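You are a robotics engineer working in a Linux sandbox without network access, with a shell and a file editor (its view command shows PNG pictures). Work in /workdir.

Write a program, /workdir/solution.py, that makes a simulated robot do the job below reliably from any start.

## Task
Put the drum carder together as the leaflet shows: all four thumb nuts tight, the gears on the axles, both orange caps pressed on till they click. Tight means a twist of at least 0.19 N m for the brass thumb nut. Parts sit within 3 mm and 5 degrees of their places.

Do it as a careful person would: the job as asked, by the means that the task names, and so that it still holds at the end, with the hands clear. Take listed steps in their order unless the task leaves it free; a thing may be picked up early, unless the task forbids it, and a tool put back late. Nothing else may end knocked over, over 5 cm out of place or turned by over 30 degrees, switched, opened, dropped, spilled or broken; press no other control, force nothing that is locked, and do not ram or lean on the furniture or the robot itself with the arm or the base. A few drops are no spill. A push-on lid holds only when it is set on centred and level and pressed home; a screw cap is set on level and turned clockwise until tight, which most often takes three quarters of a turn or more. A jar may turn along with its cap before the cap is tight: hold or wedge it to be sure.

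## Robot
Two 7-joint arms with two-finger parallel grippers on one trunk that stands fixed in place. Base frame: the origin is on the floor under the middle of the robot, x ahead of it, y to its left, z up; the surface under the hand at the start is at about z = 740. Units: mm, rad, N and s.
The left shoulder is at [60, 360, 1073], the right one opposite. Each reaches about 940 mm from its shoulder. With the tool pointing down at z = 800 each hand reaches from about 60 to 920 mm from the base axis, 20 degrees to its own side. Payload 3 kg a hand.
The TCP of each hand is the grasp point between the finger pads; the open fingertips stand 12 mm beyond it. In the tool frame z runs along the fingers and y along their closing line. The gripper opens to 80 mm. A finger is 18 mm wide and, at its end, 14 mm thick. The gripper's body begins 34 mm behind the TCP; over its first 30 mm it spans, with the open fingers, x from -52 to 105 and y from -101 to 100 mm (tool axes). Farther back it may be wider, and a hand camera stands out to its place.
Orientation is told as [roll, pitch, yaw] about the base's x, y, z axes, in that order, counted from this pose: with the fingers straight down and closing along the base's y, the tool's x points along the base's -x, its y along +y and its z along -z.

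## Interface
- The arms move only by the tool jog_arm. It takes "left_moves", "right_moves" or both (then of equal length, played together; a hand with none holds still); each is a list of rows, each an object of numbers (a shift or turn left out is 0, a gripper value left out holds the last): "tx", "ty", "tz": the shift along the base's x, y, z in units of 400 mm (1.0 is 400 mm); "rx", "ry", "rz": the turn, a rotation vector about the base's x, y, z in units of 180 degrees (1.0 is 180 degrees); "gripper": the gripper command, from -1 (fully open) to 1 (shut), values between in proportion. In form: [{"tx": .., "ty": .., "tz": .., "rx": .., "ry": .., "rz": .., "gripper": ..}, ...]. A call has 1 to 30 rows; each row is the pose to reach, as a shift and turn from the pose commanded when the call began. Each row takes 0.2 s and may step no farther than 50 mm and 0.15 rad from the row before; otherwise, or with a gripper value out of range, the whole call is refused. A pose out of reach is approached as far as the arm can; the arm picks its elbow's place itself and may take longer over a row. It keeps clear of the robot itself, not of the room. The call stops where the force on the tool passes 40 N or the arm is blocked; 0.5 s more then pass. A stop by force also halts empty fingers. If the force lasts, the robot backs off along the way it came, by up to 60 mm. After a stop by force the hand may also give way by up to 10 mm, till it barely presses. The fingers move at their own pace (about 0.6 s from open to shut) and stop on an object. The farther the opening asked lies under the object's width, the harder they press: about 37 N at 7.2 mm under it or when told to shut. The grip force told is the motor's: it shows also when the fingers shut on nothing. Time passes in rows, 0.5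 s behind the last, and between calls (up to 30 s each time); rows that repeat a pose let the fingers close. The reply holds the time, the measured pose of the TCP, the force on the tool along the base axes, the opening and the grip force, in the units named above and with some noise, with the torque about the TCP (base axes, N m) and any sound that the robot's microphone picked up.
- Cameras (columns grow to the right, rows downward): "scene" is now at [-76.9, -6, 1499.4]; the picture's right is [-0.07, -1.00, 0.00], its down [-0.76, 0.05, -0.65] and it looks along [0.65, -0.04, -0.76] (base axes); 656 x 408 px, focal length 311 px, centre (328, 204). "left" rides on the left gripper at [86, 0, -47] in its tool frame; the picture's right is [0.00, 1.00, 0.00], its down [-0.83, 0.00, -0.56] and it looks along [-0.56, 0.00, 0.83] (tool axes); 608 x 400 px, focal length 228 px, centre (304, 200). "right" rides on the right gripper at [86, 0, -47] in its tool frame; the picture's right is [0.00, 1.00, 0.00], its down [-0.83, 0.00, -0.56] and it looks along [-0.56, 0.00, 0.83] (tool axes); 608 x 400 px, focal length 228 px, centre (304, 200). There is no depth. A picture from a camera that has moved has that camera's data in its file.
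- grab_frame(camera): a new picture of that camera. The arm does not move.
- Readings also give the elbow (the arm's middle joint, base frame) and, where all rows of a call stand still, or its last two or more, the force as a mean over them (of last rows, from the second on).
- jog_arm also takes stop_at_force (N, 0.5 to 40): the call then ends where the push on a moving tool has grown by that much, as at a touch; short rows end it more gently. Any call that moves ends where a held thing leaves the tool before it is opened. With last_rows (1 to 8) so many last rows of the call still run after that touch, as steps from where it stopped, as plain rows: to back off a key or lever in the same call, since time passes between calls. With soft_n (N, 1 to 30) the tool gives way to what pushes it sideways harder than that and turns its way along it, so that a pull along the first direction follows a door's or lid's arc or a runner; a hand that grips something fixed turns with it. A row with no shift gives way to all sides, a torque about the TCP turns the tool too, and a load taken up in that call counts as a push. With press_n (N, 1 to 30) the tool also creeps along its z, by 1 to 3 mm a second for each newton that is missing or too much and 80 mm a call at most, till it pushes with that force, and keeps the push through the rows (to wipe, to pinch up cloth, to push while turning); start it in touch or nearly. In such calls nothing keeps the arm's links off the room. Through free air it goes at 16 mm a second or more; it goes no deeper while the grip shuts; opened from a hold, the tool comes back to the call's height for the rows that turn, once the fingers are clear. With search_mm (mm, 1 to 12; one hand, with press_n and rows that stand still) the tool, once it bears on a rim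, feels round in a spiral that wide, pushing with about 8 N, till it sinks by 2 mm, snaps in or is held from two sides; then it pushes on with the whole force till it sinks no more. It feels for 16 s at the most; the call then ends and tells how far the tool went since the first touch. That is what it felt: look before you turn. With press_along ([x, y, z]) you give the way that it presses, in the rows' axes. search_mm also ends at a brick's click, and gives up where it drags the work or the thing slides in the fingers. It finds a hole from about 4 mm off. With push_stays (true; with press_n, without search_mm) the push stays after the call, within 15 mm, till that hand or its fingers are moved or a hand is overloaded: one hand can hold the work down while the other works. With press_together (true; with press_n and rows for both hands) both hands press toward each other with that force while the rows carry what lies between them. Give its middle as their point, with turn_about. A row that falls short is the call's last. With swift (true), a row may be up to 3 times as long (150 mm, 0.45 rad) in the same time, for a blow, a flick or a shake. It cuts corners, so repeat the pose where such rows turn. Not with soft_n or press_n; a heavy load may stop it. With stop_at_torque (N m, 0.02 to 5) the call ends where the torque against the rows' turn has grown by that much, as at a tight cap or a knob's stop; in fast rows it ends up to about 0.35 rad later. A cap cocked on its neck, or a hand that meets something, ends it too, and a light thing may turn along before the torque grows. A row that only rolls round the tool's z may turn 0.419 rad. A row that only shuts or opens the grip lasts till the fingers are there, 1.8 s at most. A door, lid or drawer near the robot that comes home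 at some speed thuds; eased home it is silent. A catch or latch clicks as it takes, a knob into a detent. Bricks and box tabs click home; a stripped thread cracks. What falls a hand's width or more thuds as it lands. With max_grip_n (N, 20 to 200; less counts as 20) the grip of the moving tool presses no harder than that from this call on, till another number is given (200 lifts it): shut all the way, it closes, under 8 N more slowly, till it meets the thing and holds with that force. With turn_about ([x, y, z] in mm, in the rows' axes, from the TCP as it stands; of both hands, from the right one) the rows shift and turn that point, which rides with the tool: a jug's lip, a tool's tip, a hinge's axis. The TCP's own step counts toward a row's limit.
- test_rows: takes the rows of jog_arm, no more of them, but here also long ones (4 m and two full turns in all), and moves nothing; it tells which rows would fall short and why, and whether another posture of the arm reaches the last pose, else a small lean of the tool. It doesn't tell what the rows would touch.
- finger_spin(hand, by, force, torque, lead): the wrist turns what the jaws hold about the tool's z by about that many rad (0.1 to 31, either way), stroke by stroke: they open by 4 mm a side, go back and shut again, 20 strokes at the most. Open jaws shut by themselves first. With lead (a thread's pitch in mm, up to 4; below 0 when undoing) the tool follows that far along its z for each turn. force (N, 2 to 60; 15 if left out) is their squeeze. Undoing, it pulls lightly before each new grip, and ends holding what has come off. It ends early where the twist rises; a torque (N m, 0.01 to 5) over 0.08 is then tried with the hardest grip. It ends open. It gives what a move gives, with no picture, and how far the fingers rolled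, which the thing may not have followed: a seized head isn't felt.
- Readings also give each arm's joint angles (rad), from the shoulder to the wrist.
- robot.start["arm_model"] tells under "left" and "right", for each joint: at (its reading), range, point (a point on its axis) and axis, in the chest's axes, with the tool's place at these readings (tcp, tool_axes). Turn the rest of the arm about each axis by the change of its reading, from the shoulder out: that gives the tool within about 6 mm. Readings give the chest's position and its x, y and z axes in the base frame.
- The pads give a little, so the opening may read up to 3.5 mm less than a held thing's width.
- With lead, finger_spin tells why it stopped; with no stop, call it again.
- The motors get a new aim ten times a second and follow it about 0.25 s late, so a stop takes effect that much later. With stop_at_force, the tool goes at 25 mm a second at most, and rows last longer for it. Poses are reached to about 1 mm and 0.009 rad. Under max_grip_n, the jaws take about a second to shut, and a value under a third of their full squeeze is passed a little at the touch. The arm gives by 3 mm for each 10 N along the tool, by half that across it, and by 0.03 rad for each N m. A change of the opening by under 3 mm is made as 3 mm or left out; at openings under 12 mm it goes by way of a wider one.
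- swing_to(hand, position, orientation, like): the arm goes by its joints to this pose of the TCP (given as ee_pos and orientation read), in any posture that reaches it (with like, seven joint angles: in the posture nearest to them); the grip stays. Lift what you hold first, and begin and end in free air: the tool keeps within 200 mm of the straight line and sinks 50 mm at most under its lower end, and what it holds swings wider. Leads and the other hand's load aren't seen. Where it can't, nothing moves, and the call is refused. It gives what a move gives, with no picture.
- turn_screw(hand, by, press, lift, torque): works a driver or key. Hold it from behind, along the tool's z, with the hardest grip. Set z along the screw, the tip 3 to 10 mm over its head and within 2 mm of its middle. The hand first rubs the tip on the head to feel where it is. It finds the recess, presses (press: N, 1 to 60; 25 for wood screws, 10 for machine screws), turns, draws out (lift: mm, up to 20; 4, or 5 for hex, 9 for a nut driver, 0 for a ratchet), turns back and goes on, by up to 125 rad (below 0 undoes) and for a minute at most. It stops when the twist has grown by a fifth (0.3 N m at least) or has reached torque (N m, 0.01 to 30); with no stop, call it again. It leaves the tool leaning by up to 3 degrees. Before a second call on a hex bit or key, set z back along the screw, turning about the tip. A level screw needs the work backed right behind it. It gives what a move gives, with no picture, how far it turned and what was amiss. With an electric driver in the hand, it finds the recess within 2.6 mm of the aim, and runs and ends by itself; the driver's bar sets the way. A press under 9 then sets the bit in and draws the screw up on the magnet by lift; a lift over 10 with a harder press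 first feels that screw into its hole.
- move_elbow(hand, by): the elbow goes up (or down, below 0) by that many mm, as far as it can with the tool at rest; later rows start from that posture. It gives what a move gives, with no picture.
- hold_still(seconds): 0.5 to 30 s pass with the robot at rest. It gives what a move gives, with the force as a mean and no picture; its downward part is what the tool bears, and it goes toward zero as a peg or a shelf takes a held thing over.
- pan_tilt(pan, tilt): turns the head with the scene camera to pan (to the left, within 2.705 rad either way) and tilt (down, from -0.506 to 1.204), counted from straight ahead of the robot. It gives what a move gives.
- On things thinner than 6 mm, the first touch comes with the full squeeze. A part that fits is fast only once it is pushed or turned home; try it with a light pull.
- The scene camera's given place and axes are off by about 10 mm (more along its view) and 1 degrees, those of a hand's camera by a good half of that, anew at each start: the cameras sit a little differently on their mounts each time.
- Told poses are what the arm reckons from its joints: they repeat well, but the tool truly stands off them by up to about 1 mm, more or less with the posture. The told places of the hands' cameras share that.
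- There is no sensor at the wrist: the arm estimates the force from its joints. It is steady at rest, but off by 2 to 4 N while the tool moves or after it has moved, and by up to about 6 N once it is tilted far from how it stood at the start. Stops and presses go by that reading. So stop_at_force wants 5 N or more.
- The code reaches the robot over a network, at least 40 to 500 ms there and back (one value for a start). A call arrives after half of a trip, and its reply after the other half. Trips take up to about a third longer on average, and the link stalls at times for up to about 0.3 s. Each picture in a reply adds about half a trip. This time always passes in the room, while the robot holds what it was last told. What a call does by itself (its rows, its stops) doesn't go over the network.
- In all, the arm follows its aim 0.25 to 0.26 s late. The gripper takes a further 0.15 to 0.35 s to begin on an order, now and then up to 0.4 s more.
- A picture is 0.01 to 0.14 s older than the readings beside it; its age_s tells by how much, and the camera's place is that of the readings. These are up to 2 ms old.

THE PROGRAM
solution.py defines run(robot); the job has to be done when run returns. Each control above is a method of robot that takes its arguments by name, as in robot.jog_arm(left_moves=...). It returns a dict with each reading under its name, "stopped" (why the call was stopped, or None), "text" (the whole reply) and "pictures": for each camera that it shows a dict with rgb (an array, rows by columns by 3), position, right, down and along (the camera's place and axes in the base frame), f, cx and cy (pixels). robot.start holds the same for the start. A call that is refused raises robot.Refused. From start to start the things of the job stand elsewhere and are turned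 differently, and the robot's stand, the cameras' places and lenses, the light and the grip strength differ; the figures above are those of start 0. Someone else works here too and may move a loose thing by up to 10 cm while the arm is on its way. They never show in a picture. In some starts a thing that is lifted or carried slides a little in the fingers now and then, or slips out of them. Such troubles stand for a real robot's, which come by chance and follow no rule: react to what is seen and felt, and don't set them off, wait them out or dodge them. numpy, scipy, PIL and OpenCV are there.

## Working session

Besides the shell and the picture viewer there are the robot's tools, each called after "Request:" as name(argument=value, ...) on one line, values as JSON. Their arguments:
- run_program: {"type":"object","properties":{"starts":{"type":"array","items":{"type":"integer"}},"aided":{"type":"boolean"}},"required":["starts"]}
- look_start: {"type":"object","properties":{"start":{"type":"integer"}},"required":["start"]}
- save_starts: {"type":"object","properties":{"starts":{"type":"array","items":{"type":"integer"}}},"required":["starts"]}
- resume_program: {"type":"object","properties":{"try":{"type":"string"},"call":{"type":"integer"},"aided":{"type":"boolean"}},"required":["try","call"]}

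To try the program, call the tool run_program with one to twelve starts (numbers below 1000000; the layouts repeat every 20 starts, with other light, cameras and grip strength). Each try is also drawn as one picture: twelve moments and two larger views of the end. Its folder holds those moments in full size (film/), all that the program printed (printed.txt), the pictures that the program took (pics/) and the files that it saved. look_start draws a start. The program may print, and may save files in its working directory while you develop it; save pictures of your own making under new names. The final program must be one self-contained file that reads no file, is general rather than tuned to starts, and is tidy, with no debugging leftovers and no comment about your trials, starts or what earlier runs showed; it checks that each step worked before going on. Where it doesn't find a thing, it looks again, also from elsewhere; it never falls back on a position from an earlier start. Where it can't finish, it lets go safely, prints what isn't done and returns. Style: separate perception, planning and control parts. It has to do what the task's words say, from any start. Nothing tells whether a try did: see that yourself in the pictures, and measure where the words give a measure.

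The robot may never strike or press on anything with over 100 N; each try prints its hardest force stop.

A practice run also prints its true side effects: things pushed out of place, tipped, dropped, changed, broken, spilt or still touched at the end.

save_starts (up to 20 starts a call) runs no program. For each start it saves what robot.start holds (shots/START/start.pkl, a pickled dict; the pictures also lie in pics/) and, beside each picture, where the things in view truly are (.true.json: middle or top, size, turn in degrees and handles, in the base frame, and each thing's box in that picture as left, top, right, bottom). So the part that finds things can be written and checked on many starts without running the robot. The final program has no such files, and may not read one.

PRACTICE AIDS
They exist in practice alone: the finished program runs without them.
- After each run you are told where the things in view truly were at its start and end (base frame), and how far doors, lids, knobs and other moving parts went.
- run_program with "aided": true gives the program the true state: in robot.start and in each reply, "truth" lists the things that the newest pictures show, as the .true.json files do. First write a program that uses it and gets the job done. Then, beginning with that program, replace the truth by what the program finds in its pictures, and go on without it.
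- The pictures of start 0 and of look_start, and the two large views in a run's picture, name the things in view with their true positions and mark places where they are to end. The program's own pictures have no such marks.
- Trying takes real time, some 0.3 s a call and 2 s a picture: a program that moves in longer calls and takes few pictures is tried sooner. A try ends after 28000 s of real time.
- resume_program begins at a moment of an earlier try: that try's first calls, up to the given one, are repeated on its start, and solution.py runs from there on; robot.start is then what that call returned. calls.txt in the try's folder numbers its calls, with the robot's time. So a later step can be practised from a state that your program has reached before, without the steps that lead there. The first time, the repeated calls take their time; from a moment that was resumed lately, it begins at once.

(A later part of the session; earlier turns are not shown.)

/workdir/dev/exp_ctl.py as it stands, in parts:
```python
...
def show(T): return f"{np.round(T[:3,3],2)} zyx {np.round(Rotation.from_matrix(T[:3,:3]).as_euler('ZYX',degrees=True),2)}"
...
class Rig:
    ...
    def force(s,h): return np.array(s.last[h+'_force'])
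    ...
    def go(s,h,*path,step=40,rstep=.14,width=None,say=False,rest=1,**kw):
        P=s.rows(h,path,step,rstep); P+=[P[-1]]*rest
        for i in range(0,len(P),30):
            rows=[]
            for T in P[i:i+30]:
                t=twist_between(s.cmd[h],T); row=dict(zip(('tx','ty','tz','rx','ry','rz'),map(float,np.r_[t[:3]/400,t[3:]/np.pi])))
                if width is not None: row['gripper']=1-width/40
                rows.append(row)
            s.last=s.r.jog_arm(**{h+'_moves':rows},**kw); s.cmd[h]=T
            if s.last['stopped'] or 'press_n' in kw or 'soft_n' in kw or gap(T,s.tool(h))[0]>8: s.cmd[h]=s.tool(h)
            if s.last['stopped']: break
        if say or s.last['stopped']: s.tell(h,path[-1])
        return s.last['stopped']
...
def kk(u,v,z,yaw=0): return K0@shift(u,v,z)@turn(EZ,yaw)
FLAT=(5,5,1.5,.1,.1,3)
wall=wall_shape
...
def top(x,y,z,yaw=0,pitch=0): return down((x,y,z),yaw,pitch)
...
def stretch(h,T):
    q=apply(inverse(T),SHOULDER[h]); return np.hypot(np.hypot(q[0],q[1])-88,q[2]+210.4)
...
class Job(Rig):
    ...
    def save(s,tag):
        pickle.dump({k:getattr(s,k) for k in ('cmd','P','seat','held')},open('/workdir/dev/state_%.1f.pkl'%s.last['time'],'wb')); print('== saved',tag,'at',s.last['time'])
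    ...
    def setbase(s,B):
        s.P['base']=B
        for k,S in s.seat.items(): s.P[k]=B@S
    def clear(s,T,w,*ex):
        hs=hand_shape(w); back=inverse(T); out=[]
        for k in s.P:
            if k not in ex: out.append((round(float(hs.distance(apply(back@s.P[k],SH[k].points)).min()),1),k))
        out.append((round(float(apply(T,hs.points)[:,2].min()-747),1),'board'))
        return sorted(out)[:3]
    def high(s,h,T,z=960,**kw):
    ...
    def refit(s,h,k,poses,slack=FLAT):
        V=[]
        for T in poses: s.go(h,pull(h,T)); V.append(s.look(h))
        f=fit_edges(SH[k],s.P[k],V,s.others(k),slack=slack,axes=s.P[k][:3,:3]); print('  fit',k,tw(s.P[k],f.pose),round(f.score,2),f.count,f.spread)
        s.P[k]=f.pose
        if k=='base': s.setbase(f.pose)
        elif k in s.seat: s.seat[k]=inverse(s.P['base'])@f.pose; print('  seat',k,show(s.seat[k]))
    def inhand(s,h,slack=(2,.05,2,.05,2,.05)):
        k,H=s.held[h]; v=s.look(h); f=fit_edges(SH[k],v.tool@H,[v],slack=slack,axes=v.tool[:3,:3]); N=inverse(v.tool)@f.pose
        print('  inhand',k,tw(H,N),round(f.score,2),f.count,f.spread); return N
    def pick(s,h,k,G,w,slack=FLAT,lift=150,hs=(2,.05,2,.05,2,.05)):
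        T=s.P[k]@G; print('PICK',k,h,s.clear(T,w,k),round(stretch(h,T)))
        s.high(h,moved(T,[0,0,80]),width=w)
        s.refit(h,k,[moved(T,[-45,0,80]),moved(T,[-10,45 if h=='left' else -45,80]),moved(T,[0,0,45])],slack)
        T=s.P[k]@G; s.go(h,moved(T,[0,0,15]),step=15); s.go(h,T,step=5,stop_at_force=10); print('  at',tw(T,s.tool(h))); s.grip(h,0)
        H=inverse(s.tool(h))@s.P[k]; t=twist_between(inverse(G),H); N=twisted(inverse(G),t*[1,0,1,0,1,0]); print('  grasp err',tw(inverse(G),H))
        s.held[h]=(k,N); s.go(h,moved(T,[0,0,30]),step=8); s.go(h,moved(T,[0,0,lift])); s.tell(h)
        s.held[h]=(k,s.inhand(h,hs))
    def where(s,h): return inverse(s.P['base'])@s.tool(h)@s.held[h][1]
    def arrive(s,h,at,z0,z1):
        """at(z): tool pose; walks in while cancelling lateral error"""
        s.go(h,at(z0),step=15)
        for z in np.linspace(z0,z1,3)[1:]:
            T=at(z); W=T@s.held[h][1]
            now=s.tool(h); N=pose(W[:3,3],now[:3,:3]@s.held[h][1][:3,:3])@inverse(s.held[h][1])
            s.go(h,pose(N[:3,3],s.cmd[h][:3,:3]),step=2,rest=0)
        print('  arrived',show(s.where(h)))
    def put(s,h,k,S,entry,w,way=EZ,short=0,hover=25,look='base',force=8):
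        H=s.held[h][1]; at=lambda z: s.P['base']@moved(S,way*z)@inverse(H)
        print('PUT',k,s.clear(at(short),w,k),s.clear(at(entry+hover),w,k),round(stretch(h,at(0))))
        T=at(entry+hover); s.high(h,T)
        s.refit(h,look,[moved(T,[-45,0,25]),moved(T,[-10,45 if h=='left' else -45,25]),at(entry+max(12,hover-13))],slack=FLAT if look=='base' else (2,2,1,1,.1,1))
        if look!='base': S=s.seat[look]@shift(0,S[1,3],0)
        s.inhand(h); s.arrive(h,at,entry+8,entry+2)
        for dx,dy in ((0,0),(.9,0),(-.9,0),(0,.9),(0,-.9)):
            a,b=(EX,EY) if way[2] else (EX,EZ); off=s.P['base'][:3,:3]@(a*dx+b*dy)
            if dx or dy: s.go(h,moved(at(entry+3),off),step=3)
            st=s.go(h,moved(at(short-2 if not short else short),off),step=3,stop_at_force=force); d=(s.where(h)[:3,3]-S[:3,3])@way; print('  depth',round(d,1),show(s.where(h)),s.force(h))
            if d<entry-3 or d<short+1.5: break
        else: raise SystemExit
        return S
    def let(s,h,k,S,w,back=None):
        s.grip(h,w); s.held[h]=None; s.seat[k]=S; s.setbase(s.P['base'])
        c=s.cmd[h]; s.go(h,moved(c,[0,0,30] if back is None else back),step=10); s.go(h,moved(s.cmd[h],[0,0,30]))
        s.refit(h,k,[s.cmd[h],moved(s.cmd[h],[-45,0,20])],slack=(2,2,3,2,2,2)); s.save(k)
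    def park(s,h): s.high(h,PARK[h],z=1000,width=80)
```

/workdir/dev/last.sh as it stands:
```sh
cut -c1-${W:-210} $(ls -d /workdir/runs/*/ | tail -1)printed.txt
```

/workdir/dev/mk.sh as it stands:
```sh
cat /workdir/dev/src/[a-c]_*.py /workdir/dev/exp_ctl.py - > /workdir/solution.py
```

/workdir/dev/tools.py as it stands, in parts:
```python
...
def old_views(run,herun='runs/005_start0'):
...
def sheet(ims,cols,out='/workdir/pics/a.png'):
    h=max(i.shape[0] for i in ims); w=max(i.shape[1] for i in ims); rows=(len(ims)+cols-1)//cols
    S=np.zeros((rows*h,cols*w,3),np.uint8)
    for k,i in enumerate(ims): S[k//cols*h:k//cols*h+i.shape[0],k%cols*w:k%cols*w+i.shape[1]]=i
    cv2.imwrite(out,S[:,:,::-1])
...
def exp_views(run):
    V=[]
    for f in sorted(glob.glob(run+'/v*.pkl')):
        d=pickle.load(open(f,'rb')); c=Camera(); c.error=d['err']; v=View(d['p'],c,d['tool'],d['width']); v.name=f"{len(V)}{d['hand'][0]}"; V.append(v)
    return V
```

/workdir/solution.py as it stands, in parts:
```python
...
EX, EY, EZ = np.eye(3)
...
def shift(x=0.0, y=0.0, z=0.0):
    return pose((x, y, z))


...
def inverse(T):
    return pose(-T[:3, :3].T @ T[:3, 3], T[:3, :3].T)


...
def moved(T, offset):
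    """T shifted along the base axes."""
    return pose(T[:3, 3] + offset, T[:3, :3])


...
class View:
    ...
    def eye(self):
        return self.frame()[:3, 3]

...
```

Request:
run_program(starts=[0])

```text
start 0: the program ran to its end; ended at 141 s after 100 calls; force stops 2, the hardest at 46 N; side effects: dc base is still touched; dc tray is still touched; picture: runs/012_start0/film.png
truly, at the start (base frame, mm): carder side wall middle [727.0, 132.0, 781.0], turned -18.0 degrees; green bearing rail middle [698.0, 46.0, 761.0], turned -18.0 degrees; carder side wall middle [712.0, 88.0, 781.0], turned -18.0 degrees; green bearing rail middle [686.0, 8.0, 761.0], turned -18.0 degrees; carder feed chute middle [541.0, 177.0, 769.0], turned -108.0 degrees; large carding drum middle [589.0, -349.0, 797.0], turned -108.0 degrees; small carding drum middle [405.0, -320.0, 777.0], turned -108.0 degrees; packer brush bar middle [500.0, 52.0, 759.0], turned -108.0 degrees; red drum guard middle [516.0, 104.0, 759.0], turned -108.0 degrees; large white gear middle [440.0, -131.0, 799.0], turned -108.0 degrees; black crank gear middle [395.0, -222.0, 787.0], turned -108.0 degrees; brass thumb nut middle [396.0, 17.0, 748.0], turned -128.0 degrees; brass thumb nut middle [422.0, 87.0, 748.0], turned -174.0 degrees; brass thumb nut middle [419.0, 170.0, 747.0], turned 180.0 degrees; brass thumb nut middle [494.0, -218.0, 754.0], turned -161.0 degrees; orange axle cap middle [599.0, 118.0, 755.0], turned -108.0 degrees
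truly, at the end (base frame, mm): carder side wall middle [589.0, -145.0, 799.0], turned -101.0 degrees; green bearing rail middle [698.0, 45.0, 761.0], turned -18.0 degrees; carder side wall middle [656.0, -159.0, 799.0], turned -101.0 degrees; green bearing rail middle [686.0, 7.0, 761.0], turned -18.0 degrees; carder feed chute middle [674.0, -50.0, 831.0], turned -107.0 degrees; large carding drum middle [589.0, -349.0, 797.0], turned -108.0 degrees; small carding drum middle [405.0, -320.0, 777.0], turned -108.0 degrees; packer brush bar middle [500.0, 52.0, 759.0], turned -108.0 degrees; red drum guard middle [516.0, 103.0, 759.0], turned -108.0 degrees; large white gear middle [440.0, -132.0, 799.0], turned -108.0 degrees; black crank gear middle [395.0, -222.0, 787.0], turned -108.0 degrees; brass thumb nut middle [396.0, 17.0, 748.0], turned -129.0 degrees; brass thumb nut middle [422.0, 87.0, 748.0], turned -174.0 degrees; brass thumb nut middle [419.0, 170.0, 747.0], turned 180.0 degrees; brass thumb nut middle [494.0, -218.0, 754.0], turned -161.0 degrees; orange axle cap middle [599.0, 118.0, 755.0], turned -108.0 degrees
31  1.76  1.08  0.03  0.    0.72] 0.35 418 [0.22 0.16 0.37 0.09 0.09 0.1 ]
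  inhand chute [-0.37  0.03  0.24  0.01 -0.2  -0.  ] 0.8 80 [0.36 0.05 0.25 0.05 0.24 0.05]
t=122.3 left err [ 9.93  6.12 38.15 -1.29 -0.83 -0.26] F [1.0, 1.0, 0.0] M [-0.06, 0.1, 0.03] w 49.9 36.8 stopped in row 4 (left hand): the force on the tool passed its limit at 46 N (the readings are from after the stop); the commanded pose is now the measured one {'stops so far': '1, the hardest at 46 N'}
  arrived [-106.48    3.18   20.87] zyx [ 0.68 -1.95  2.38]
t=130.8 left err [ 0.53  1.16 15.25 -2.16 -0.56  0.21] F [-0.5, 0.4, 2.0] M [-0.08, -0.02, 0.02] w 49.9 36.7 stopped in row 4 (left hand): the force on the tool passed its limit at 40 N (the readings are from after the stop); the commanded pose is now the measured one {'stops so far': '2, the hardest at 46 N'}
  depth 13.5 [-101.85    1.06   13.53] zyx [ 0.19 -1.9   1.18] [-0.5  0.4  2. ]
t=133.3 left err [ 0.7   1.01 16.75 -0.14 -0.23  0.23] F [0.3, 1.8, -0.1] M [-0.13, -0.03, -0.06] w 49.9 36.9 stopped in row 3 (left hand): the force on the tool changed by as much as was asked; the commanded pose now lies on the row's line, as far along as the tool got {'stops so far': '2, the hardest at 46 N'}
  depth 14.8 [-102.21    0.6    14.76] zyx [ 0.23 -0.06  0.26] [ 0.3  1.8 -0.1]
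t=135.8 left err [-0.04 -0.4  16.85  0.31  0.23 -0.3 ] F [-0.2, 0.3, 0.5] M [-0.06, -0.03, 0.02] w 49.9 36.5 stopped in row 3 (left hand): the force on the tool changed by as much as was asked; the commanded pose now lies on the row's line, as far along as the tool got {'stops so far': '2, the hardest at 46 N'}
  depth 14.8 [-102.65   -0.17   14.82] zyx [-0.3   0.22 -0.31] [-0.2  0.3  0.5]
t=138.6 left err [ 0.08  0.43 16.75 -0.29 -0.72  0.07] F [-0.1, 2.3, 0.1] M [-0.08, 0.0, -0.05] w 49.9 37.0 stopped in row 4 (left hand): the force on the tool changed by as much as was asked; the commanded pose now lies on the row's line, as far along as the tool got {'stops so far': '2, the hardest at 46 N'}
  depth 14.8 [-102.36    1.43   14.76] zyx [ 0.07 -0.06  0.78] [-0.1  2.3  0.1]
t=141.2 left err [ 0.39  0.38 16.75 -0.    0.21  0.04] F [0.5, 1.6, -0.8] M [-0.08, 0.08, -0.06] w 49.9 36.6 stopped in row 4 (left hand): the force on the tool changed by as much as was asked; the commanded pose now lies on the row's line, as far along as the tool got {'stops so far': '2, the hardest at 46 N'}
  depth 14.8 [-102.41   -0.77   14.76] zyx [ 0.04 -0.06 -0.2 ] [ 0.5  1.6 -0.8]
```

```bash
cd /workdir; sh dev/last.sh | sed -n 14,48p
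```

```text
t=36.3 left err [ 611.6 -134.3  904.8] zyx [ 71.77   0.06 179.83] F [-0.4, 0.0, 1.3] M [-0.01, -0.05, 0.03] w 25.7 0.1  {}
  fit wall0 [-2.22  2.55 10.87  1.    0.74 -0.17] 0.39 285 [0.35 0.17 0.67 0.31 0.62 0.11]
  seat wall0 [ -1.69 -36.89  41.88] zyx [-0.17  0.72 -1.02]
== saved wall0 at 41.9
PICK wall1 right [(24.5, 'rail0'), (44.1, 'board'), (51.2, 'wall0')] 676
  fit wall1 [ 0.9   1.56 -1.16  0.01  0.04 -0.23] 0.89 421 [0.08 0.05 0.15 0.08 0.08 0.04]
  at [-0.35  0.57 -0.14 -0.19  0.13  0.37]
t=63.0 right err [712.4  89.1 803.8] zyx [-18.31 -14.9  179.71] F [-2.2, -1.0, 1.3] M [-0.12, -0.23, 0.0] w 13.9 37.4  {}
  grasp err [ 0.53  0.    0.1   0.3   0.07 -0.08]
t=66.3 right err [712.1  89.4 954.4] zyx [-18.25 -15.01 180.  ] F [-0.9, 0.2, -0.8] M [-0.06, -0.13, -0.06] w 13.9 37.5  {}
  inhand wall1 [-0.1  -0.12 -0.66 -0.03 -0.39 -0.12] 0.39 57 [0.1  0.04 0.52 0.05 0.57 0.04]
PUT wall1 [(5.5, 'base'), (8.2, 'wall0'), (59.5, 'board')] [(94.2, 'base'), (101.2, 'wall0'), (186.5, 'board')] 598
  fit base [ 1.2   1.67 -1.12  0.12  0.02 -0.06] 0.71 248 [0.13 0.13 0.39 0.08 0.08 0.08]
  inhand wall1 [-1.15 -0.14 -0.5  -0.04  0.19 -0.12] 0.75 60 [0.09 0.04 0.38 0.05 0.44 0.04]
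  arrived [  0.02  33.98 134.77] zyx [-0.02 -0.27 -0.1 ]
t=82.5 right err [ 0.25 -0.31 87.16  0.4  -0.14  0.07] F [-0.9, -3.2, 1.0] M [0.24, 0.02, -0.03] w 13.9 36.8 stopped in row 9 (right hand): the force on the tool changed by as much as was asked; the commanded p
  depth 85.2 [  0.21  34.39 116.16] zyx [0.07 0.42 0.01] [-0.9 -3.2  1. ]
t=84.0 right err [ 677.5 -153.6  904.8] zyx [-108.32  -15.47 -179.77] F [0.2, -0.3, 0.4] M [0.08, -0.06, -0.02] w 25.7 0.1  {}
  fit wall1 [ 0.2  -0.62  1.95 -0.53 -0.44  0.25] 0.87 264 [0.29 0.13 0.55 0.22 0.48 0.1 ]
  seat wall1 [ 0.53 34.38 32.95] zyx [ 0.25 -0.36  0.58]
== saved wall1 at 89.7
PICK chute left [(30.0, 'board'), (44.9, 'cap0'), (69.2, 'guard')] 432
  fit chute [-0.53 -0.13  0.41 -0.07 -0.02 -0.38] 0.84 398 [0.16 0.08 0.2  0.09 0.09 0.19]
  at [-0.27 -0.74  0.4  -0.36  0.35 -0.14]
t=108.5 left err [545.1 191.6 789.8] zyx [  71.48    0.52 -179.83] F [-0.2, -0.4, 0.9] M [0.02, -0.03, -0.05] w 49.6 37.4  {}
  grasp err [ 1.03  0.24  0.45 -0.22  0.46 -0.14]
t=111.8 left err [545.4 192.5 940. ] zyx [  71.48    0.4  -179.83] F [0.2, 0.4, -1.5] M [0.04, -0.04, -0.01] w 49.6 36.7  {}
  inhand chute [ 0.48 -0.01 -0.14 -0.    0.89 -0.  ] 0.79 79 [0.38 0.05 0.26 0.05 0.23 0.05]
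PUT chute [(2.5, 'wall0'), (5.9, 'base'), (11.9, 'wall1')] [(26.4, 'base'), (44.6, 'wall0'), (55.3, 'wall1')] 650
  fit base [-0.31  1.76  1.08  0.03  0.    0.72] 0.35 418 [0.22 0.16 0.37 0.09 0.09 0.1 ]
  inhand chute [-0.37  0.03  0.24  0.01 -0.2  -0.  ] 0.8 80 [0.36 0.05 0.25 0.05 0.24 0.05]
t=122.3 left err [ 9.93  6.12 38.15 -1.29 -0.83 -0.26] F [1.0, 1.0, 0.0] M [-0.06, 0.1, 0.03] w 49.9 36.8 stopped in row 4 (left hand): the force on the tool passed its limit at 46 N (the readings are from afte
  arrived [-106.48    3.18   20.87] zyx [ 0.68 -1.95  2.38]
t=130.8 left err [ 0.53  1.16 15.25 -2.16 -0.56  0.21] F [-0.5, 0.4, 2.0] M [-0.08, -0.02, 0.02] w 49.9 36.7 stopped in row 4 (left hand): the force on the tool passed its limit at 40 N (the readings are from a
  depth 13.5 [-101.85    1.06   13.53] zyx [ 0.19 -1.9   1.18] [-0.5  0.4  2. ]
```

View /workdir/runs/012_start0/film.png

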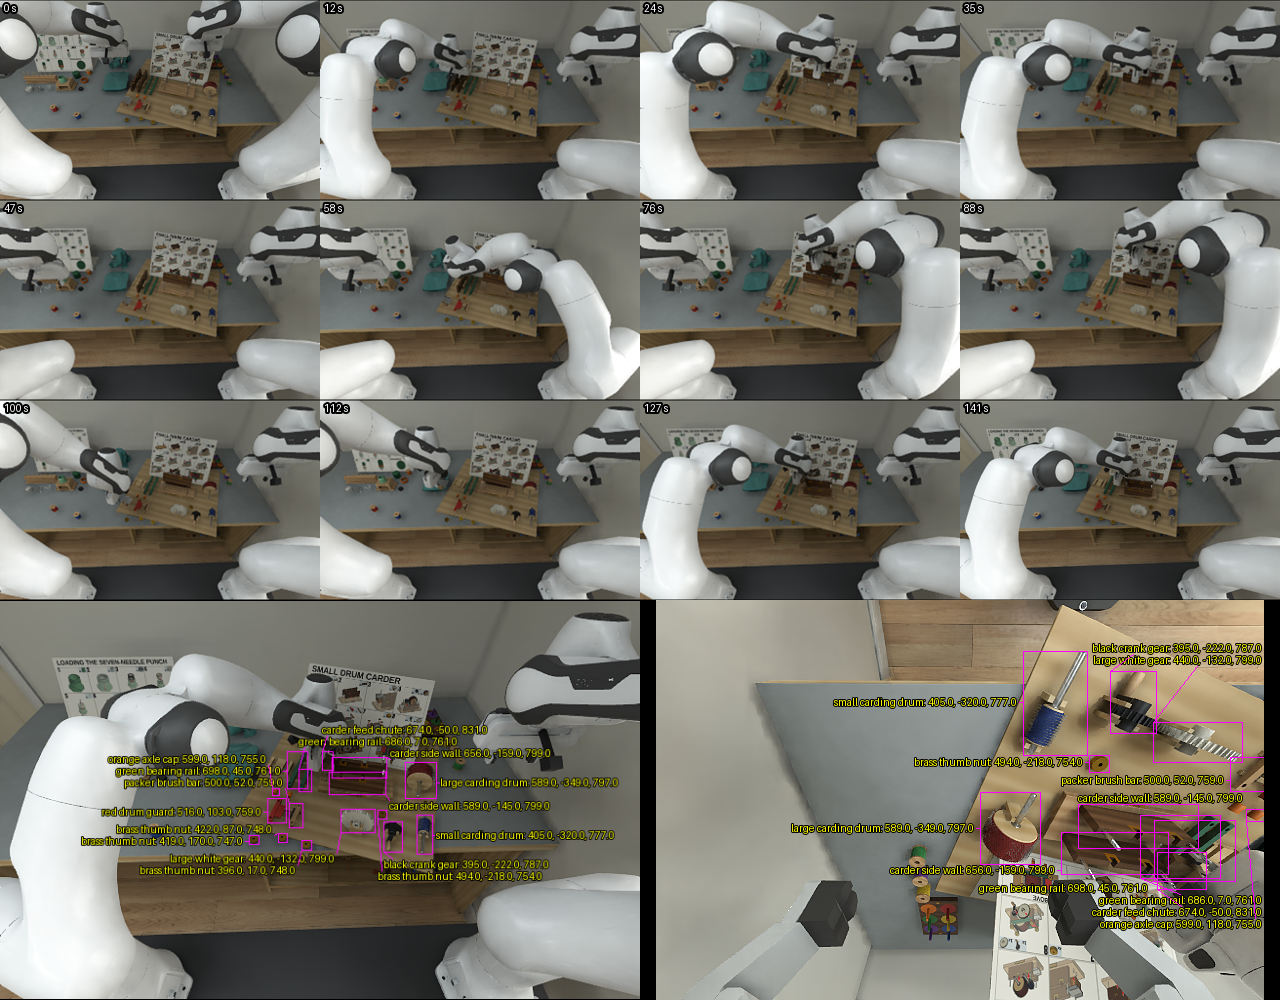

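```bash
cd /workdir; sh dev/last.sh | sed -n 8,14p | cut -c1-130; python3 - <<'EOF'
import sys; sys.path.insert(0,'dev')
from tools import *
V=exp_views('runs/012_start0'); print(len(V))
W=old_views('runs/005_start0')
a=W[11].rgb[::-1,::-1][100:330,0:300]
ims=[cv2.resize(a,None,fx=3,fy=3,interpolation=cv2.INTER_CUBIC),cv2.resize(V[8].rgb[::-1,::-1][100:400,100:500],None,fx=2.2,fy=2.2,interpolation=cv2.INTER_CUBIC)]
sheet(ims,2)
EOF
```

```text
PUT wall0 [(2.3, 'base'), (61.6, 'white'), (63.0, 'board')] [(94.6, 'base'), (152.3, 'white'), (190.0, 'board')] 654
  fit base [-1.33 -2.53 -0.31 -0.23 -0.02 -0.19] 0.8 698 [0.08 0.09 0.2  0.06 0.05 0.04]
  inhand wall0 [-0.54  0.04 -1.14  0.02 -0.27  0.07] 0.8 95 [0.05 0.04 0.15 0.05 0.1  0.04]
  arrived [  0.46 -33.74 134.83] zyx [ 0.09 -0.12  0.09]
t=34.8 left err [-0.26  0.26 84.73  0.27 -0.24  0.03] F [-0.9, 0.0, 0.5] M [-0.02, -0.13, 0.02] w 13.9 37.1 stopped in row 10 (lef
  depth 82.7 [ -0.01 -34.13 113.73] zyx [0.03 0.34 0.15] [-0.9  0.   0.5]
t=36.3 left err [ 611.6 -134.3  904.8] zyx [ 71.77   0.06 179.83] F [-0.4, 0.0, 1.3] M [-0.01, -0.05, 0.03] w 25.7 0.1  {}
28
```

View /workdir/pics/a.png

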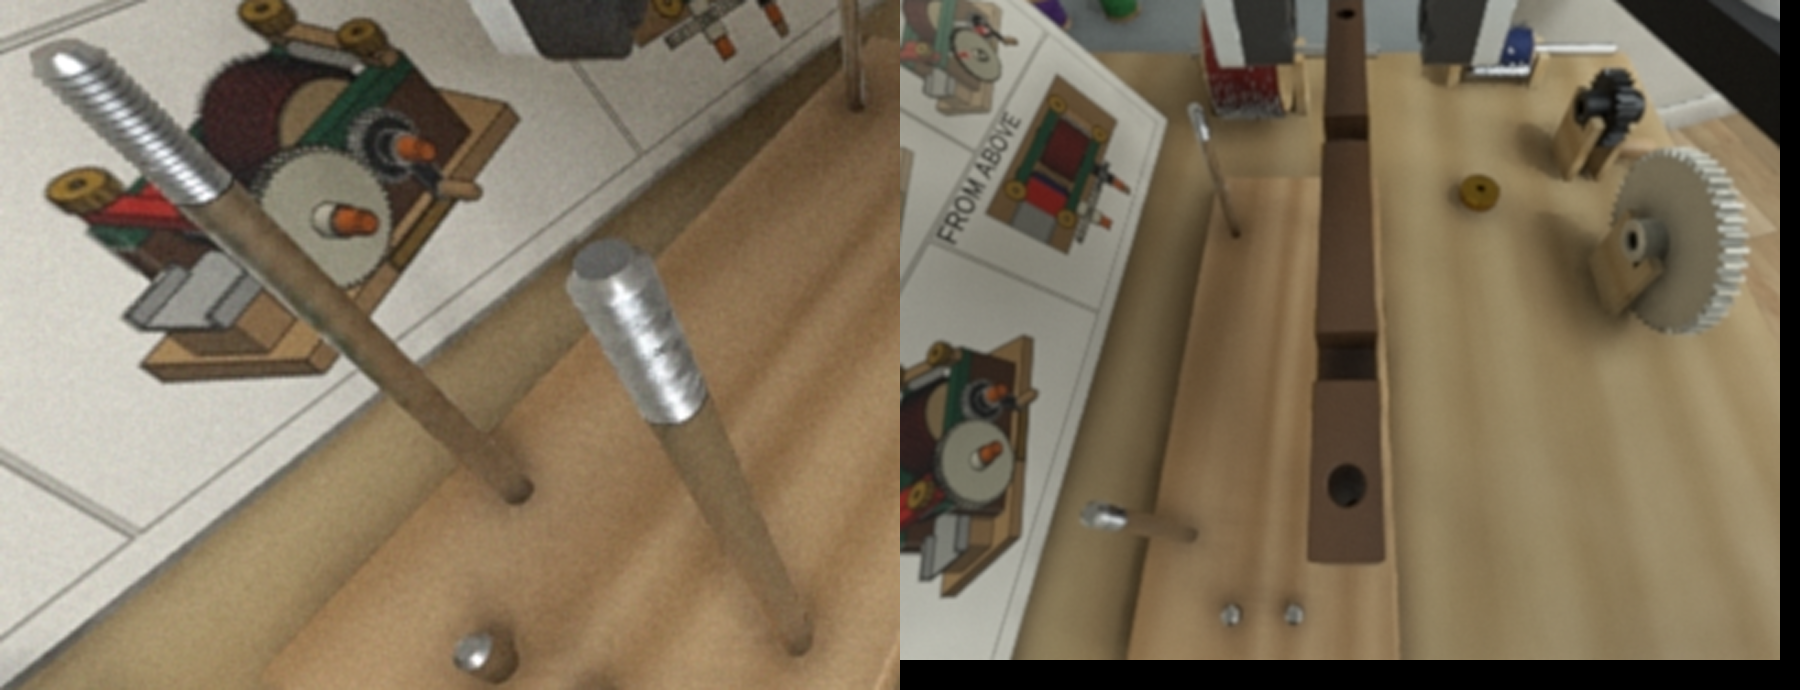

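```bash
cd /workdir; grep -n " 41.9 " runs/012_start0/calls.txt; sh dev/mk.sh <<'EOF'
def run(robot):
    g=Job(robot); g.seat['wall0']=shift(0,-34,31); g.setbase(g.P['base'])
    g.park('left')
    h='right'; S=shift(0,34,31); g.pick(h,'wall1',top(0,0,24,180,15),32)
    H=g.held[h][1]; at=lambda z,dx=0,dy=0: g.P['base']@moved(S,[dx,dy,z])@inverse(H)
    T=at(127); g.high(h,T); g.refit(h,'base',[moved(T,[-45,0,25]),moved(T,[-10,-45,25]),at(114)]); g.save('hover')
    def rep(tag): print(tag,show(g.where(h)),g.force(h),g.last[h+'_torque'],round(g.last['time'],1))
    for n,(dx,dy) in enumerate([(0,0),(.7,0),(-.7,0),(0,.7),(0,-.7),(0,0),(2,0),(0,2),(-2,-2)]):
        g.arrive(h,lambda z:at(z,dx,dy),110,104)
        st=g.go(h,at(60,dx,dy),step=3,stop_at_force=8); rep(f'{dx},{dy}')
        if st:
            g.go(h,g.cmd[h],rest=2,press_n=10,search_mm=3,press_along=[0,0,-1]); rep('   search'); print('    ',g.last['text'].split('\n')[-1][:300],[ (k,v) for k,v in g.last.items() if 'search' in k or 'felt' in k or 'press' in k])
        z=g.where(h)[2,3]-31; g.go(h,moved(g.cmd[h],[0,0,112-z]),step=6)
        g.refit(h,'base',[at(114)]); g.inhand(h)
EOF
sed -i "s/if say or s.last\['stopped'\]: s.tell/if say: s.tell/" solution.py dev/exp_ctl.py
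```

```text
32:32 41.9 s jog_arm
```

Request:
resume_program(try="012_start0", call=32)

```text
start 0: the program ran to its end; ended at 224 s after 102 calls; force stops 0; side effects: dc side1 is still touched; picture: runs/013_start0/film.png
truly, at the start (base frame, mm): carder side wall middle [727.0, 132.0, 781.0], turned -18.0 degrees; green bearing rail middle [698.0, 46.0, 761.0], turned -18.0 degrees; carder side wall middle [712.0, 88.0, 781.0], turned -18.0 degrees; green bearing rail middle [686.0, 8.0, 761.0], turned -18.0 degrees; carder feed chute middle [541.0, 177.0, 769.0], turned -108.0 degrees; large carding drum middle [589.0, -349.0, 797.0], turned -108.0 degrees; small carding drum middle [405.0, -320.0, 777.0], turned -108.0 degrees; packer brush bar middle [500.0, 52.0, 759.0], turned -108.0 degrees; red drum guard middle [516.0, 104.0, 759.0], turned -108.0 degrees; large white gear middle [440.0, -131.0, 799.0], turned -108.0 degrees; black crank gear middle [395.0, -222.0, 787.0], turned -108.0 degrees; brass thumb nut middle [396.0, 17.0, 748.0], turned -128.0 degrees; brass thumb nut middle [422.0, 87.0, 748.0], turned -174.0 degrees; brass thumb nut middle [419.0, 170.0, 747.0], turned 180.0 degrees; brass thumb nut middle [494.0, -218.0, 754.0], turned -161.0 degrees; orange axle cap middle [599.0, 118.0, 755.0], turned -108.0 degrees
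truly, at the end (base frame, mm): carder side wall middle [618.0, -138.0, 882.0], turned -108.0 degrees; green bearing rail middle [698.0, 46.0, 761.0], turned -18.0 degrees; carder side wall middle [678.0, -156.0, 913.0], turned -109.0 degrees; green bearing rail middle [686.0, 8.0, 761.0], turned -18.0 degrees; carder feed chute middle [541.0, 177.0, 769.0], turned -108.0 degrees; large carding drum middle [589.0, -349.0, 797.0], turned -108.0 degrees; small carding drum middle [405.0, -320.0, 777.0], turned -108.0 degrees; packer brush bar middle [500.0, 52.0, 759.0], turned -108.0 degrees; red drum guard middle [516.0, 104.0, 759.0], turned -108.0 degrees; large white gear middle [440.0, -131.0, 799.0], turned -108.0 degrees; black crank gear middle [395.0, -222.0, 787.0], turned -108.0 degrees; brass thumb nut middle [396.0, 17.0, 748.0], turned -128.0 degrees; brass thumb nut middle [422.0, 87.0, 748.0], turned -174.0 degrees; brass thumb nut middle [419.0, 170.0, 747.0], turned 180.0 degrees; brass thumb nut middle [494.0, -218.0, 754.0], turned -161.0 degrees; orange axle cap middle [599.0, 118.0, 755.0], turned -108.0 degrees
n, or is held from two sides; the commanded pose is now the measured one []
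  fit base [ 0.39 -0.34 -0.15  0.07  0.01  0.04] 0.65 87 [0.17 0.24 0.45 0.09 0.08 0.13]
  inhand wall1 [-0.52 -0.07 -1.08 -0.03 -0.12 -0.04] 0.86 57 [0.1  0.04 0.39 0.05 0.43 0.04]
  arrived [  0.04  34.05 134.65] zyx [0.19 0.11 0.1 ]
0,0 [  0.2   33.78 112.95] zyx [0.19 0.11 0.1 ] [-0.5 -0.1  1. ] [0.06, 0.05, 0.02] 166.1
   search [ 0.57 33.32 87.87] zyx [ 0.08  1.25 -2.08] [-0.6 -0.2 -0.5] [0.16, -0.08, -0.01] 171.7
     stopped in row 3 (right hand): it sank and bears again, or is held from two sides; the commanded pose is now the measured one []
  fit base [-0.04  0.34  0.31  0.03  0.01 -0.03] 0.64 78 [0.17 0.26 0.45 0.09 0.08 0.15]
  inhand wall1 [-0.6  -0.13 -1.13 -0.05 -0.38 -0.09] 0.76 60 [0.11 0.04 0.45 0.05 0.44 0.04]
  arrived [  1.71  34.1  135.25] zyx [ 0.16 -0.03  0.12]
2,0 [  1.61  33.87 112.85] zyx [0.1  0.08 0.12] [ 0.  -0.6  0.4] [0.24, -0.05, 0.0] 182.9
   search [ 0.45 33.41 88.06] zyx [ 0.3  -0.61 -2.23] [0.9 0.2 0.7] [0.13, 0.18, -0.1] 189.0
     stopped in row 3 (right hand): it sank and bears again, or is held from two sides; the commanded pose is now the measured one []
  fit base [-0.33  0.01 -0.6   0.02 -0.02 -0.02] 0.68 78 [0.17 0.25 0.44 0.09 0.08 0.14]
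  inhand wall1 [-0.53 -0.14 -2.32 -0.05 -1.02 -0.11] 0.77 61 [0.1  0.04 0.37 0.05 0.41 0.04]
  arrived [ -0.05  36.11 135.14] zyx [-0.04 -0.18 -0.12]
0,2 [ -0.23  36.72 131.24] zyx [ 0.01  0.05 -0.12] [ 0.1 -0.1  1. ] [0.18, -0.13, -0.01] 198.9
   search [ 0.18 36.37 88.76] zyx [ 1.8  -0.87 -2.29] [0.3 0.  0.5] [0.12, -0.19, -0.08] 207.1
     stopped in row 3 (right hand): it sank and bears again, or is held from two sides; the commanded pose is now the measured one []
  fit base [-0.05 -1.05 -0.17 -0.01  0.02 -0.19] 0.62 84 [0.17 0.25 0.44 0.09 0.08 0.14]
  inhand wall1 [-0.3  -0.06 -0.6  -0.03 -0.2  -0.01] 0.8 59 [0.14 0.04 0.49 0.05 0.48 0.04]
  arrived [ -1.53  32.   135.  ] zyx [ 0.15 -0.04 -0.33]
-2,-2 [ -1.35  32.3  130.9 ] zyx [-0.02 -0.56 -0.1 ] [-0.1  0.  -0.1] [0.1, -0.19, -0.05] 217.2
   search [ -4.35  32.56 122.83] zyx [-0.06 -3.77  0.5 ] [0.8 0.5 0.5] [0.16, -0.03, 0.01] 220.6
     stopped in row 3 (right hand): it sank and bears again, or is held from two sides; the commanded pose is now the measured one []
  fit base [ 0.49 -0.65  0.93 -0.   -0.   -0.08] 0.49 77 [0.19 0.3  0.5  0.1  0.08 0.18]
  inhand wall1 [ 1.04 -0.08 -1.51 -0.04  2.4  -0.03] 0.83 56 [0.18 0.04 0.44 0.05 0.47 0.04]
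```

```bash
cd /workdir; W=330 sh dev/last.sh | head -24
```

```text
PICK wall1 right [(24.5, 'rail0'), (44.1, 'board'), (53.3, 'wall0')] 676
  fit wall1 [ 0.86  1.55 -0.92 -0.06  0.03 -0.24] 0.87 420 [0.08 0.05 0.15 0.08 0.08 0.04]
  at [-0.   -0.05 -0.08  0.02 -0.15  0.27]
t=63.0 right err [712.9  88.6 804.1] zyx [-17.97 -15.13 180.  ] F [-0.5, 0.1, 1.1] M [0.02, -0.25, 0.04] w 13.9 37.1  {}
  grasp err [-0.22 -0.18 -0.04 -0.13 -0.13  0.24]
t=66.5 right err [712.4  88.5 953.8] zyx [-17.97 -15.13 180.  ] F [-0.9, 0.8, -1.0] M [-0.09, -0.18, -0.02] w 13.9 37.1  {}
  inhand wall1 [ 0.55 -0.1   1.2  -0.02  2.08 -0.13] 0.45 58 [0.13 0.04 0.51 0.05 0.53 0.04]
  fit base [ 1.11  1.82 -0.99  0.22  0.04 -0.09] 0.69 328 [0.11 0.11 0.33 0.08 0.07 0.07]
== saved hover at 75.5
  arrived [  0.02  34.11 135.76] zyx [-0.01  0.06  0.07]
0,0 [ -0.03  34.16 132.06] zyx [ 0.06 -0.34  0.13] [ 0.   0.4 -0.9] [0.02, -0.02, -0.05] 80.9
   search [ 1.14 34.03 89.09] zyx [ 0.15  0.8  -2.45] [-1.1 -0.5  1.6] [0.01, -0.11, -0.08] 87.8
     stopped in row 3 (right hand): it sank and bears again, or is held from two sides; the commanded pose is now the measured one []
  fit base [ 0.47  0.42  1.64  0.08 -0.01  0.13] 0.66 77 [0.18 0.25 0.47 0.09 0.08 0.15]
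  inhand wall1 [-0.53 -0.07 -1.49 -0.02 -1.21 -0.06] 0.78 57 [0.12 0.04 0.46 0.05 0.47 0.04]
  arrived [  0.87  34.16 135.33] zyx [-0.06 -0.07 -0.03]
0.7,0 [  0.57  34.01 112.73] zyx [ 0.05 -0.41 -0.03] [0.5 0.2 1.6] [0.14, 0.01, 0.07] 99.0
   search [ 1.76 33.65 87.55] zyx [ 0.08  0.78 -2.38] [-0.5  0.4  1.7] [0.19, -0.15, -0.1] 106.7
     stopped in row 3 (right hand): it sank and bears again, or is held from two sides; the commanded pose is now the measured one []
  fit base [0.34 0.13 0.66 0.02 0.02 0.02] 0.68 79 [0.16 0.24 0.4  0.09 0.08 0.14]
  inhand wall1 [-0.93 -0.09 -1.5  -0.04 -1.03 -0.05] 0.86 59 [0.1  0.04 0.36 0.05 0.42 0.04]
  arrived [ -0.86  34.   134.88] zyx [ 0.15 -0.14 -0.  ]
-0.7,0 [ -1.1   34.01 130.38] zyx [ 0.15 -0.32 -0.  ] [0.7 0.5 0.9] [-0.09, 0.01, 0.01] 116.8
   search [  0.42  34.   112.38] zyx [ 0.18  0.26 -0.39] [-0.7 -0.4  1.6] [0.26, -0.09, -0.07] 121.5
```

```bash
cd /workdir; python3 - <<'EOF'
p='dev/exp_ctl.py'; s=open(p).read()
a=s.index("    def put(s,"); b=s.index("    def let(s,")
s=s[:a]+'''    def rep(s,h,tag): print('  ',tag,show(s.where(h)),s.force(h),s.last[h+'_torque'],round(s.last['time'],1),str(s.last['stopped'])[20:110])
    def put(s,h,k,S,entry,w,way=EZ,short=0,hover=115,look='base',force=6,press=10,lookat=None):
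        H=s.held[h][1]; at=lambda z: s.P['base']@moved(S,way*z)@inverse(H)
        print('PUT',k,s.clear(at(short),w,k),s.clear(at(hover),w,k),round(stretch(h,at(0))))
        T=at(hover); s.high(h,T)
        s.refit(h,look,[moved(T,[-45,0,25]),moved(T,[-10,45 if h=='left' else -45,25]),T],slack=FLAT if look=='base' else (2,2,1,1,.01,1))
        if look!='base': S=s.seat[look]@shift(0,S[1,3],0); S[:3,:3]=np.eye(3)
        s.inhand(h); s.arrive(h,at,entry+8,entry+2)
        depth=lambda:(s.where(h)[:3,3]-S[:3,3])@way
        for n in range(4):
            st=s.go(h,moved(s.cmd[h],s.P['base'][:3,:3]@way*((short or -3)-depth())),step=3,stop_at_force=force); s.rep(h,'descend')
            if depth()<short+1.5: break
            s.go(h,s.cmd[h],rest=2,press_n=press,search_mm=3,press_along=list(-s.P['base'][:3,:3]@way)); s.rep(h,'search')
            if depth()<short+1.5: break
        else: raise SystemExit
        return S
'''+s[b:]
s=s.replace("s.held[h]=(k,s.inhand(h,hs))","s.inhand(h,hs)")
s=s.replace("s.refit(h,k,[s.cmd[h],moved(s.cmd[h],[-45,0,20])],slack=(2,2,3,2,2,2)); s.save(k)","T=moved(s.cmd[h],[0,0,max(0,900-s.cmd[h][2,3])]); s.refit(h,k,[T,moved(T,[-45,0,20])],slack=(1,1,1,1,1,1)); s.seat[k]=S; s.setbase(s.P['base']); s.save(k)")
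open(p,'w').write(s)
EOF
sh dev/mk.sh <<'EOF'
def run(robot):
    g=Job(robot)
    g.park('right')
    h='left'; S=shift(0,-34,31); g.pick(h,'wall0',top(0,0,24),32); g.put(h,'wall0',S,102,26); g.let(h,'wall0',S,26)
    g.park('left')
    h='right'; S=shift(0,34,31); g.pick(h,'wall1',top(0,0,24,180,15),32); g.put(h,'wall1',S,102,26); g.let(h,'wall1',S,26)
    g.park(h)
    h='left'; S=shift(-102,0,0); g.pick(h,'chute',top(-8,0,42),70); g.put(h,'chute',S,12,62); g.let(h,'chute',S,62)
    g.park(h)
    h='right'; S=shift(-51,0,56.5); g.pick(h,'small',top(0,0,2,90),62,slack=(5,5,1.5,1,.01,3),hs=(2,.05,2,.05,2,.05)); g.put(h,'small',S,27,52,hover=80); g.let(h,'small',S,52)
    S=shift(18,0,56.5); g.pick(h,'large',top(0,0,28,180),74,slack=(5,5,1.5,1,.01,3),hs=(2,.05,2,.05,.01,.05)); g.put(h,'large',S,53,64,hover=105); g.let(h,'large',S,64)
EOF
cat >> solution.py <<'EOF'
EOF
cat > dev/quiet.txt <<'EOF'
EOF
```

```text
(no output)
```

Request:
run_program(starts=[0])

```text
start 0: the program ran to its end; ended at 146 s after 68 calls; force stops 0; side effects: dc side1 is still touched; picture: runs/014_start0/film.png
truly, at the start (base frame, mm): carder side wall middle [727.0, 132.0, 781.0], turned -18.0 degrees; green bearing rail middle [698.0, 46.0, 761.0], turned -18.0 degrees; carder side wall middle [712.0, 88.0, 781.0], turned -18.0 degrees; green bearing rail middle [686.0, 8.0, 761.0], turned -18.0 degrees; carder feed chute middle [541.0, 177.0, 769.0], turned -108.0 degrees; large carding drum middle [589.0, -349.0, 797.0], turned -108.0 degrees; small carding drum middle [405.0, -320.0, 777.0], turned -108.0 degrees; packer brush bar middle [500.0, 52.0, 759.0], turned -108.0 degrees; red drum guard middle [516.0, 104.0, 759.0], turned -108.0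 degrees; large white gear middle [440.0, -131.0, 799.0], turned -108.0 degrees; black crank gear middle [395.0, -222.0, 787.0], turned -108.0 degrees; brass thumb nut middle [396.0, 17.0, 748.0], turned -128.0 degrees; brass thumb nut middle [422.0, 87.0, 748.0], turned -174.0 degrees; brass thumb nut middle [419.0, 170.0, 747.0], turned 180.0 degrees; brass thumb nut middle [494.0, -218.0, 754.0], turned -161.0 degrees; orange axle cap middle [599.0, 118.0, 755.0], turned -108.0 degrees
truly, at the end (base frame, mm): carder side wall middle [608.0, -143.0, 799.0], turned -110.0 degrees; green bearing rail middle [698.0, 46.0, 761.0], turned -18.0 degrees; carder side wall middle [672.0, -166.0, 799.0], turned -110.0 degrees; green bearing rail middle [686.0, 8.0, 761.0], turned -18.0 degrees; carder feed chute middle [541.0, 177.0, 769.0], turned -108.0 degrees; large carding drum middle [589.0, -349.0, 797.0], turned -108.0 degrees; small carding drum middle [405.0, -320.0, 777.0], turned -108.0 degrees; packer brush bar middle [500.0, 52.0, 759.0], turned -108.0 degrees; red drum guard middle [516.0, 104.0, 759.0], turned -108.0 degrees; large white gear middle [440.0, -131.0, 799.0], turned -108.0 degrees; black crank gear middle [395.0, -222.0, 787.0], turned -108.0 degrees; brass thumb nut middle [396.0, 17.0, 748.0], turned -128.0 degrees; brass thumb nut middle [422.0, 87.0, 748.0], turned -174.0 degrees; brass thumb nut middle [419.0, 170.0, 747.0], turned 180.0 degrees; brass thumb nut middle [494.0, -218.0, 754.0], turned -161.0 degrees; orange axle cap middle [599.0, 118.0, 755.0], turned -108.0 degrees
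 [1.3, -0.3, 0.4] M [0.07, 0.06, 0.02] w 25.7 0.0  {}
  fit wall0 [ 0.08 -0.56  0.97  0.06 -0.08  0.26] 0.82 275 [0.11 0.09 0.24 0.17 0.18 0.06]
  seat wall0 [  0.51 -33.75  31.97] zyx [0.26 0.08 0.06]
== saved wall0 at 48.3
PICK wall1 right [(24.5, 'rail0'), (44.1, 'board'), (53.2, 'wall0')] 676
  fit wall1 [ 0.82  1.71 -0.94  0.    0.02 -0.23] 0.89 420 [0.08 0.05 0.15 0.08 0.08 0.04]
  at [-0.37  0.02 -0.46 -0.04 -0.14  0.26]
t=70.3 right err [712.4  88.9 803.7] zyx [-17.97 -15.13 180.  ] F [-0.6, -0.8, 0.5] M [0.02, -0.05, 0.05] w 13.9 37.0  {}
  grasp err [ 0.35 -0.19 -0.28 -0.07 -0.15  0.25]
t=73.6 right err [712.5  88.9 953.9] zyx [-17.97 -15.13 180.  ] F [-0.9, -0.2, 0.0] M [0.0, -0.24, 0.09] w 13.9 37.7  {}
  inhand wall1 [ 0.11 -0.08  1.01 -0.02  1.67 -0.12] 0.45 57 [0.12 0.04 0.47 0.05 0.52 0.04]
PUT wall1 [(5.9, 'base'), (20.0, 'wall0'), (59.6, 'board')] [(85.8, 'base'), (99.7, 'wall0'), (174.6, 'board')] 598
  fit base [ 1.19  1.6  -1.61  0.08 -0.03 -0.04] 0.85 300 [0.11 0.11 0.33 0.08 0.07 0.07]
  inhand wall1 [-0.55 -0.13 -0.36 -0.04 -0.08 -0.12] 0.77 57 [0.1  0.04 0.42 0.05 0.46 0.04]
  arrived [  0.23  34.13 134.98] zyx [ 0.27 -0.16 -0.2 ]
   descend [ 0.05 33.93 33.58] zyx [ 0.28  0.12 -0.15] [-0.5 -0.4  1.1] [-0.04, -0.06, 0.09] 95.9 ght hand): the force on the tool changed by as much as was asked; the commanded pose now l
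   search [ 4.49 34.25 33.37] zyx [ 0.66 -0.05  0.19] [-1.4 -0.7  6.5] [0.02, -0.1, 0.21] 113.2 
   descend [ 4.58 34.23 33.37] zyx [ 0.63 -0.05  0.08] [-2.   0.1 -0.3] [0.12, -0.26, 0.01] 114.5 ght hand): the force on the tool changed by as much as was asked; the commanded pose now l
   search [11.47 30.89 32.96] zyx [-0.99 -0.05  0.02] [-2.7 -3.6 11.7] [0.32, 0.11, -0.11] 130.9 
   descend [11.17 30.97 33.06] zyx [-0.91  0.06 -0.09] [ 1.3 -0.9  1.2] [0.05, 0.04, -0.16] 132.1 ght hand): the force on the tool changed by as much as was asked; the commanded pose now l
   search [10.58 31.84 32.96] zyx [-1.1   0.18 -0.37] [-2.2  0.   2.8] [-0.23, 0.03, 0.01] 137.5 ght hand): it sank and bears again, or is held from two sides; the commanded pose is now t
   descend [10.68 31.9  33.06] zyx [-1.08  0.18 -0.31] [-0.5  0.1 -0.7] [0.09, -0.07, 0.0] 138.7 ght hand): the force on the tool changed by as much as was asked; the commanded pose now l
   search [13.28 32.04 32.95] zyx [-1.54  0.46 -0.09] [ 0.3 -0.7 -0.8] [-0.12, -0.09, 0.0] 145.7 ght hand): it sank and bears again, or is held from two sides; the commanded pose is now t
```

```bash
cd /workdir; grep -n " 48.3 " runs/014_start0/calls.txt; sed -i 's/depth()<short+1.5/depth()<short+3.5/g; s/FLAT=(5,5,1.5,.1,.1,3)/FLAT=(5,5,.25,.1,.1,3)/' dev/exp_ctl.py
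cat > dev/m1.txt <<'EOF'
def run(robot):
    g=Job(robot); B=g.P['base']; B[2,3]=767.5; g.setbase(B)
    g.park('left')
    h='right'; S=shift(0,34,31); g.pick(h,'wall1',top(0,0,24,180,15),32); g.put(h,'wall1',S,102,26); g.let(h,'wall1',S,26)
    g.park(h)
    h='left'; S=shift(-102,0,0); g.pick(h,'chute',top(-8,0,42),70); g.put(h,'chute',S,12,62); g.let(h,'chute',S,62)
    g.park(h)
    h='right'; S=shift(-51,0,56.5); g.pick(h,'small',top(0,0,2,90),62,slack=(5,5,1.5,1,.01,3),hs=(2,.05,2,.05,2,.05)); g.put(h,'small',S,27,52,hover=80); g.let(h,'small',S,52)
    S=shift(18,0,56.5); g.pick(h,'large',top(0,0,28,180),74,slack=(5,5,1.5,1,.01,3),hs=(2,.05,2,.05,.01,.05)); g.put(h,'large',S,53,64,hover=105); g.let(h,'large',S,64)
EOF
sh dev/mk.sh < dev/m1.txt
```

```text
33:33 48.3 s jog_arm
```

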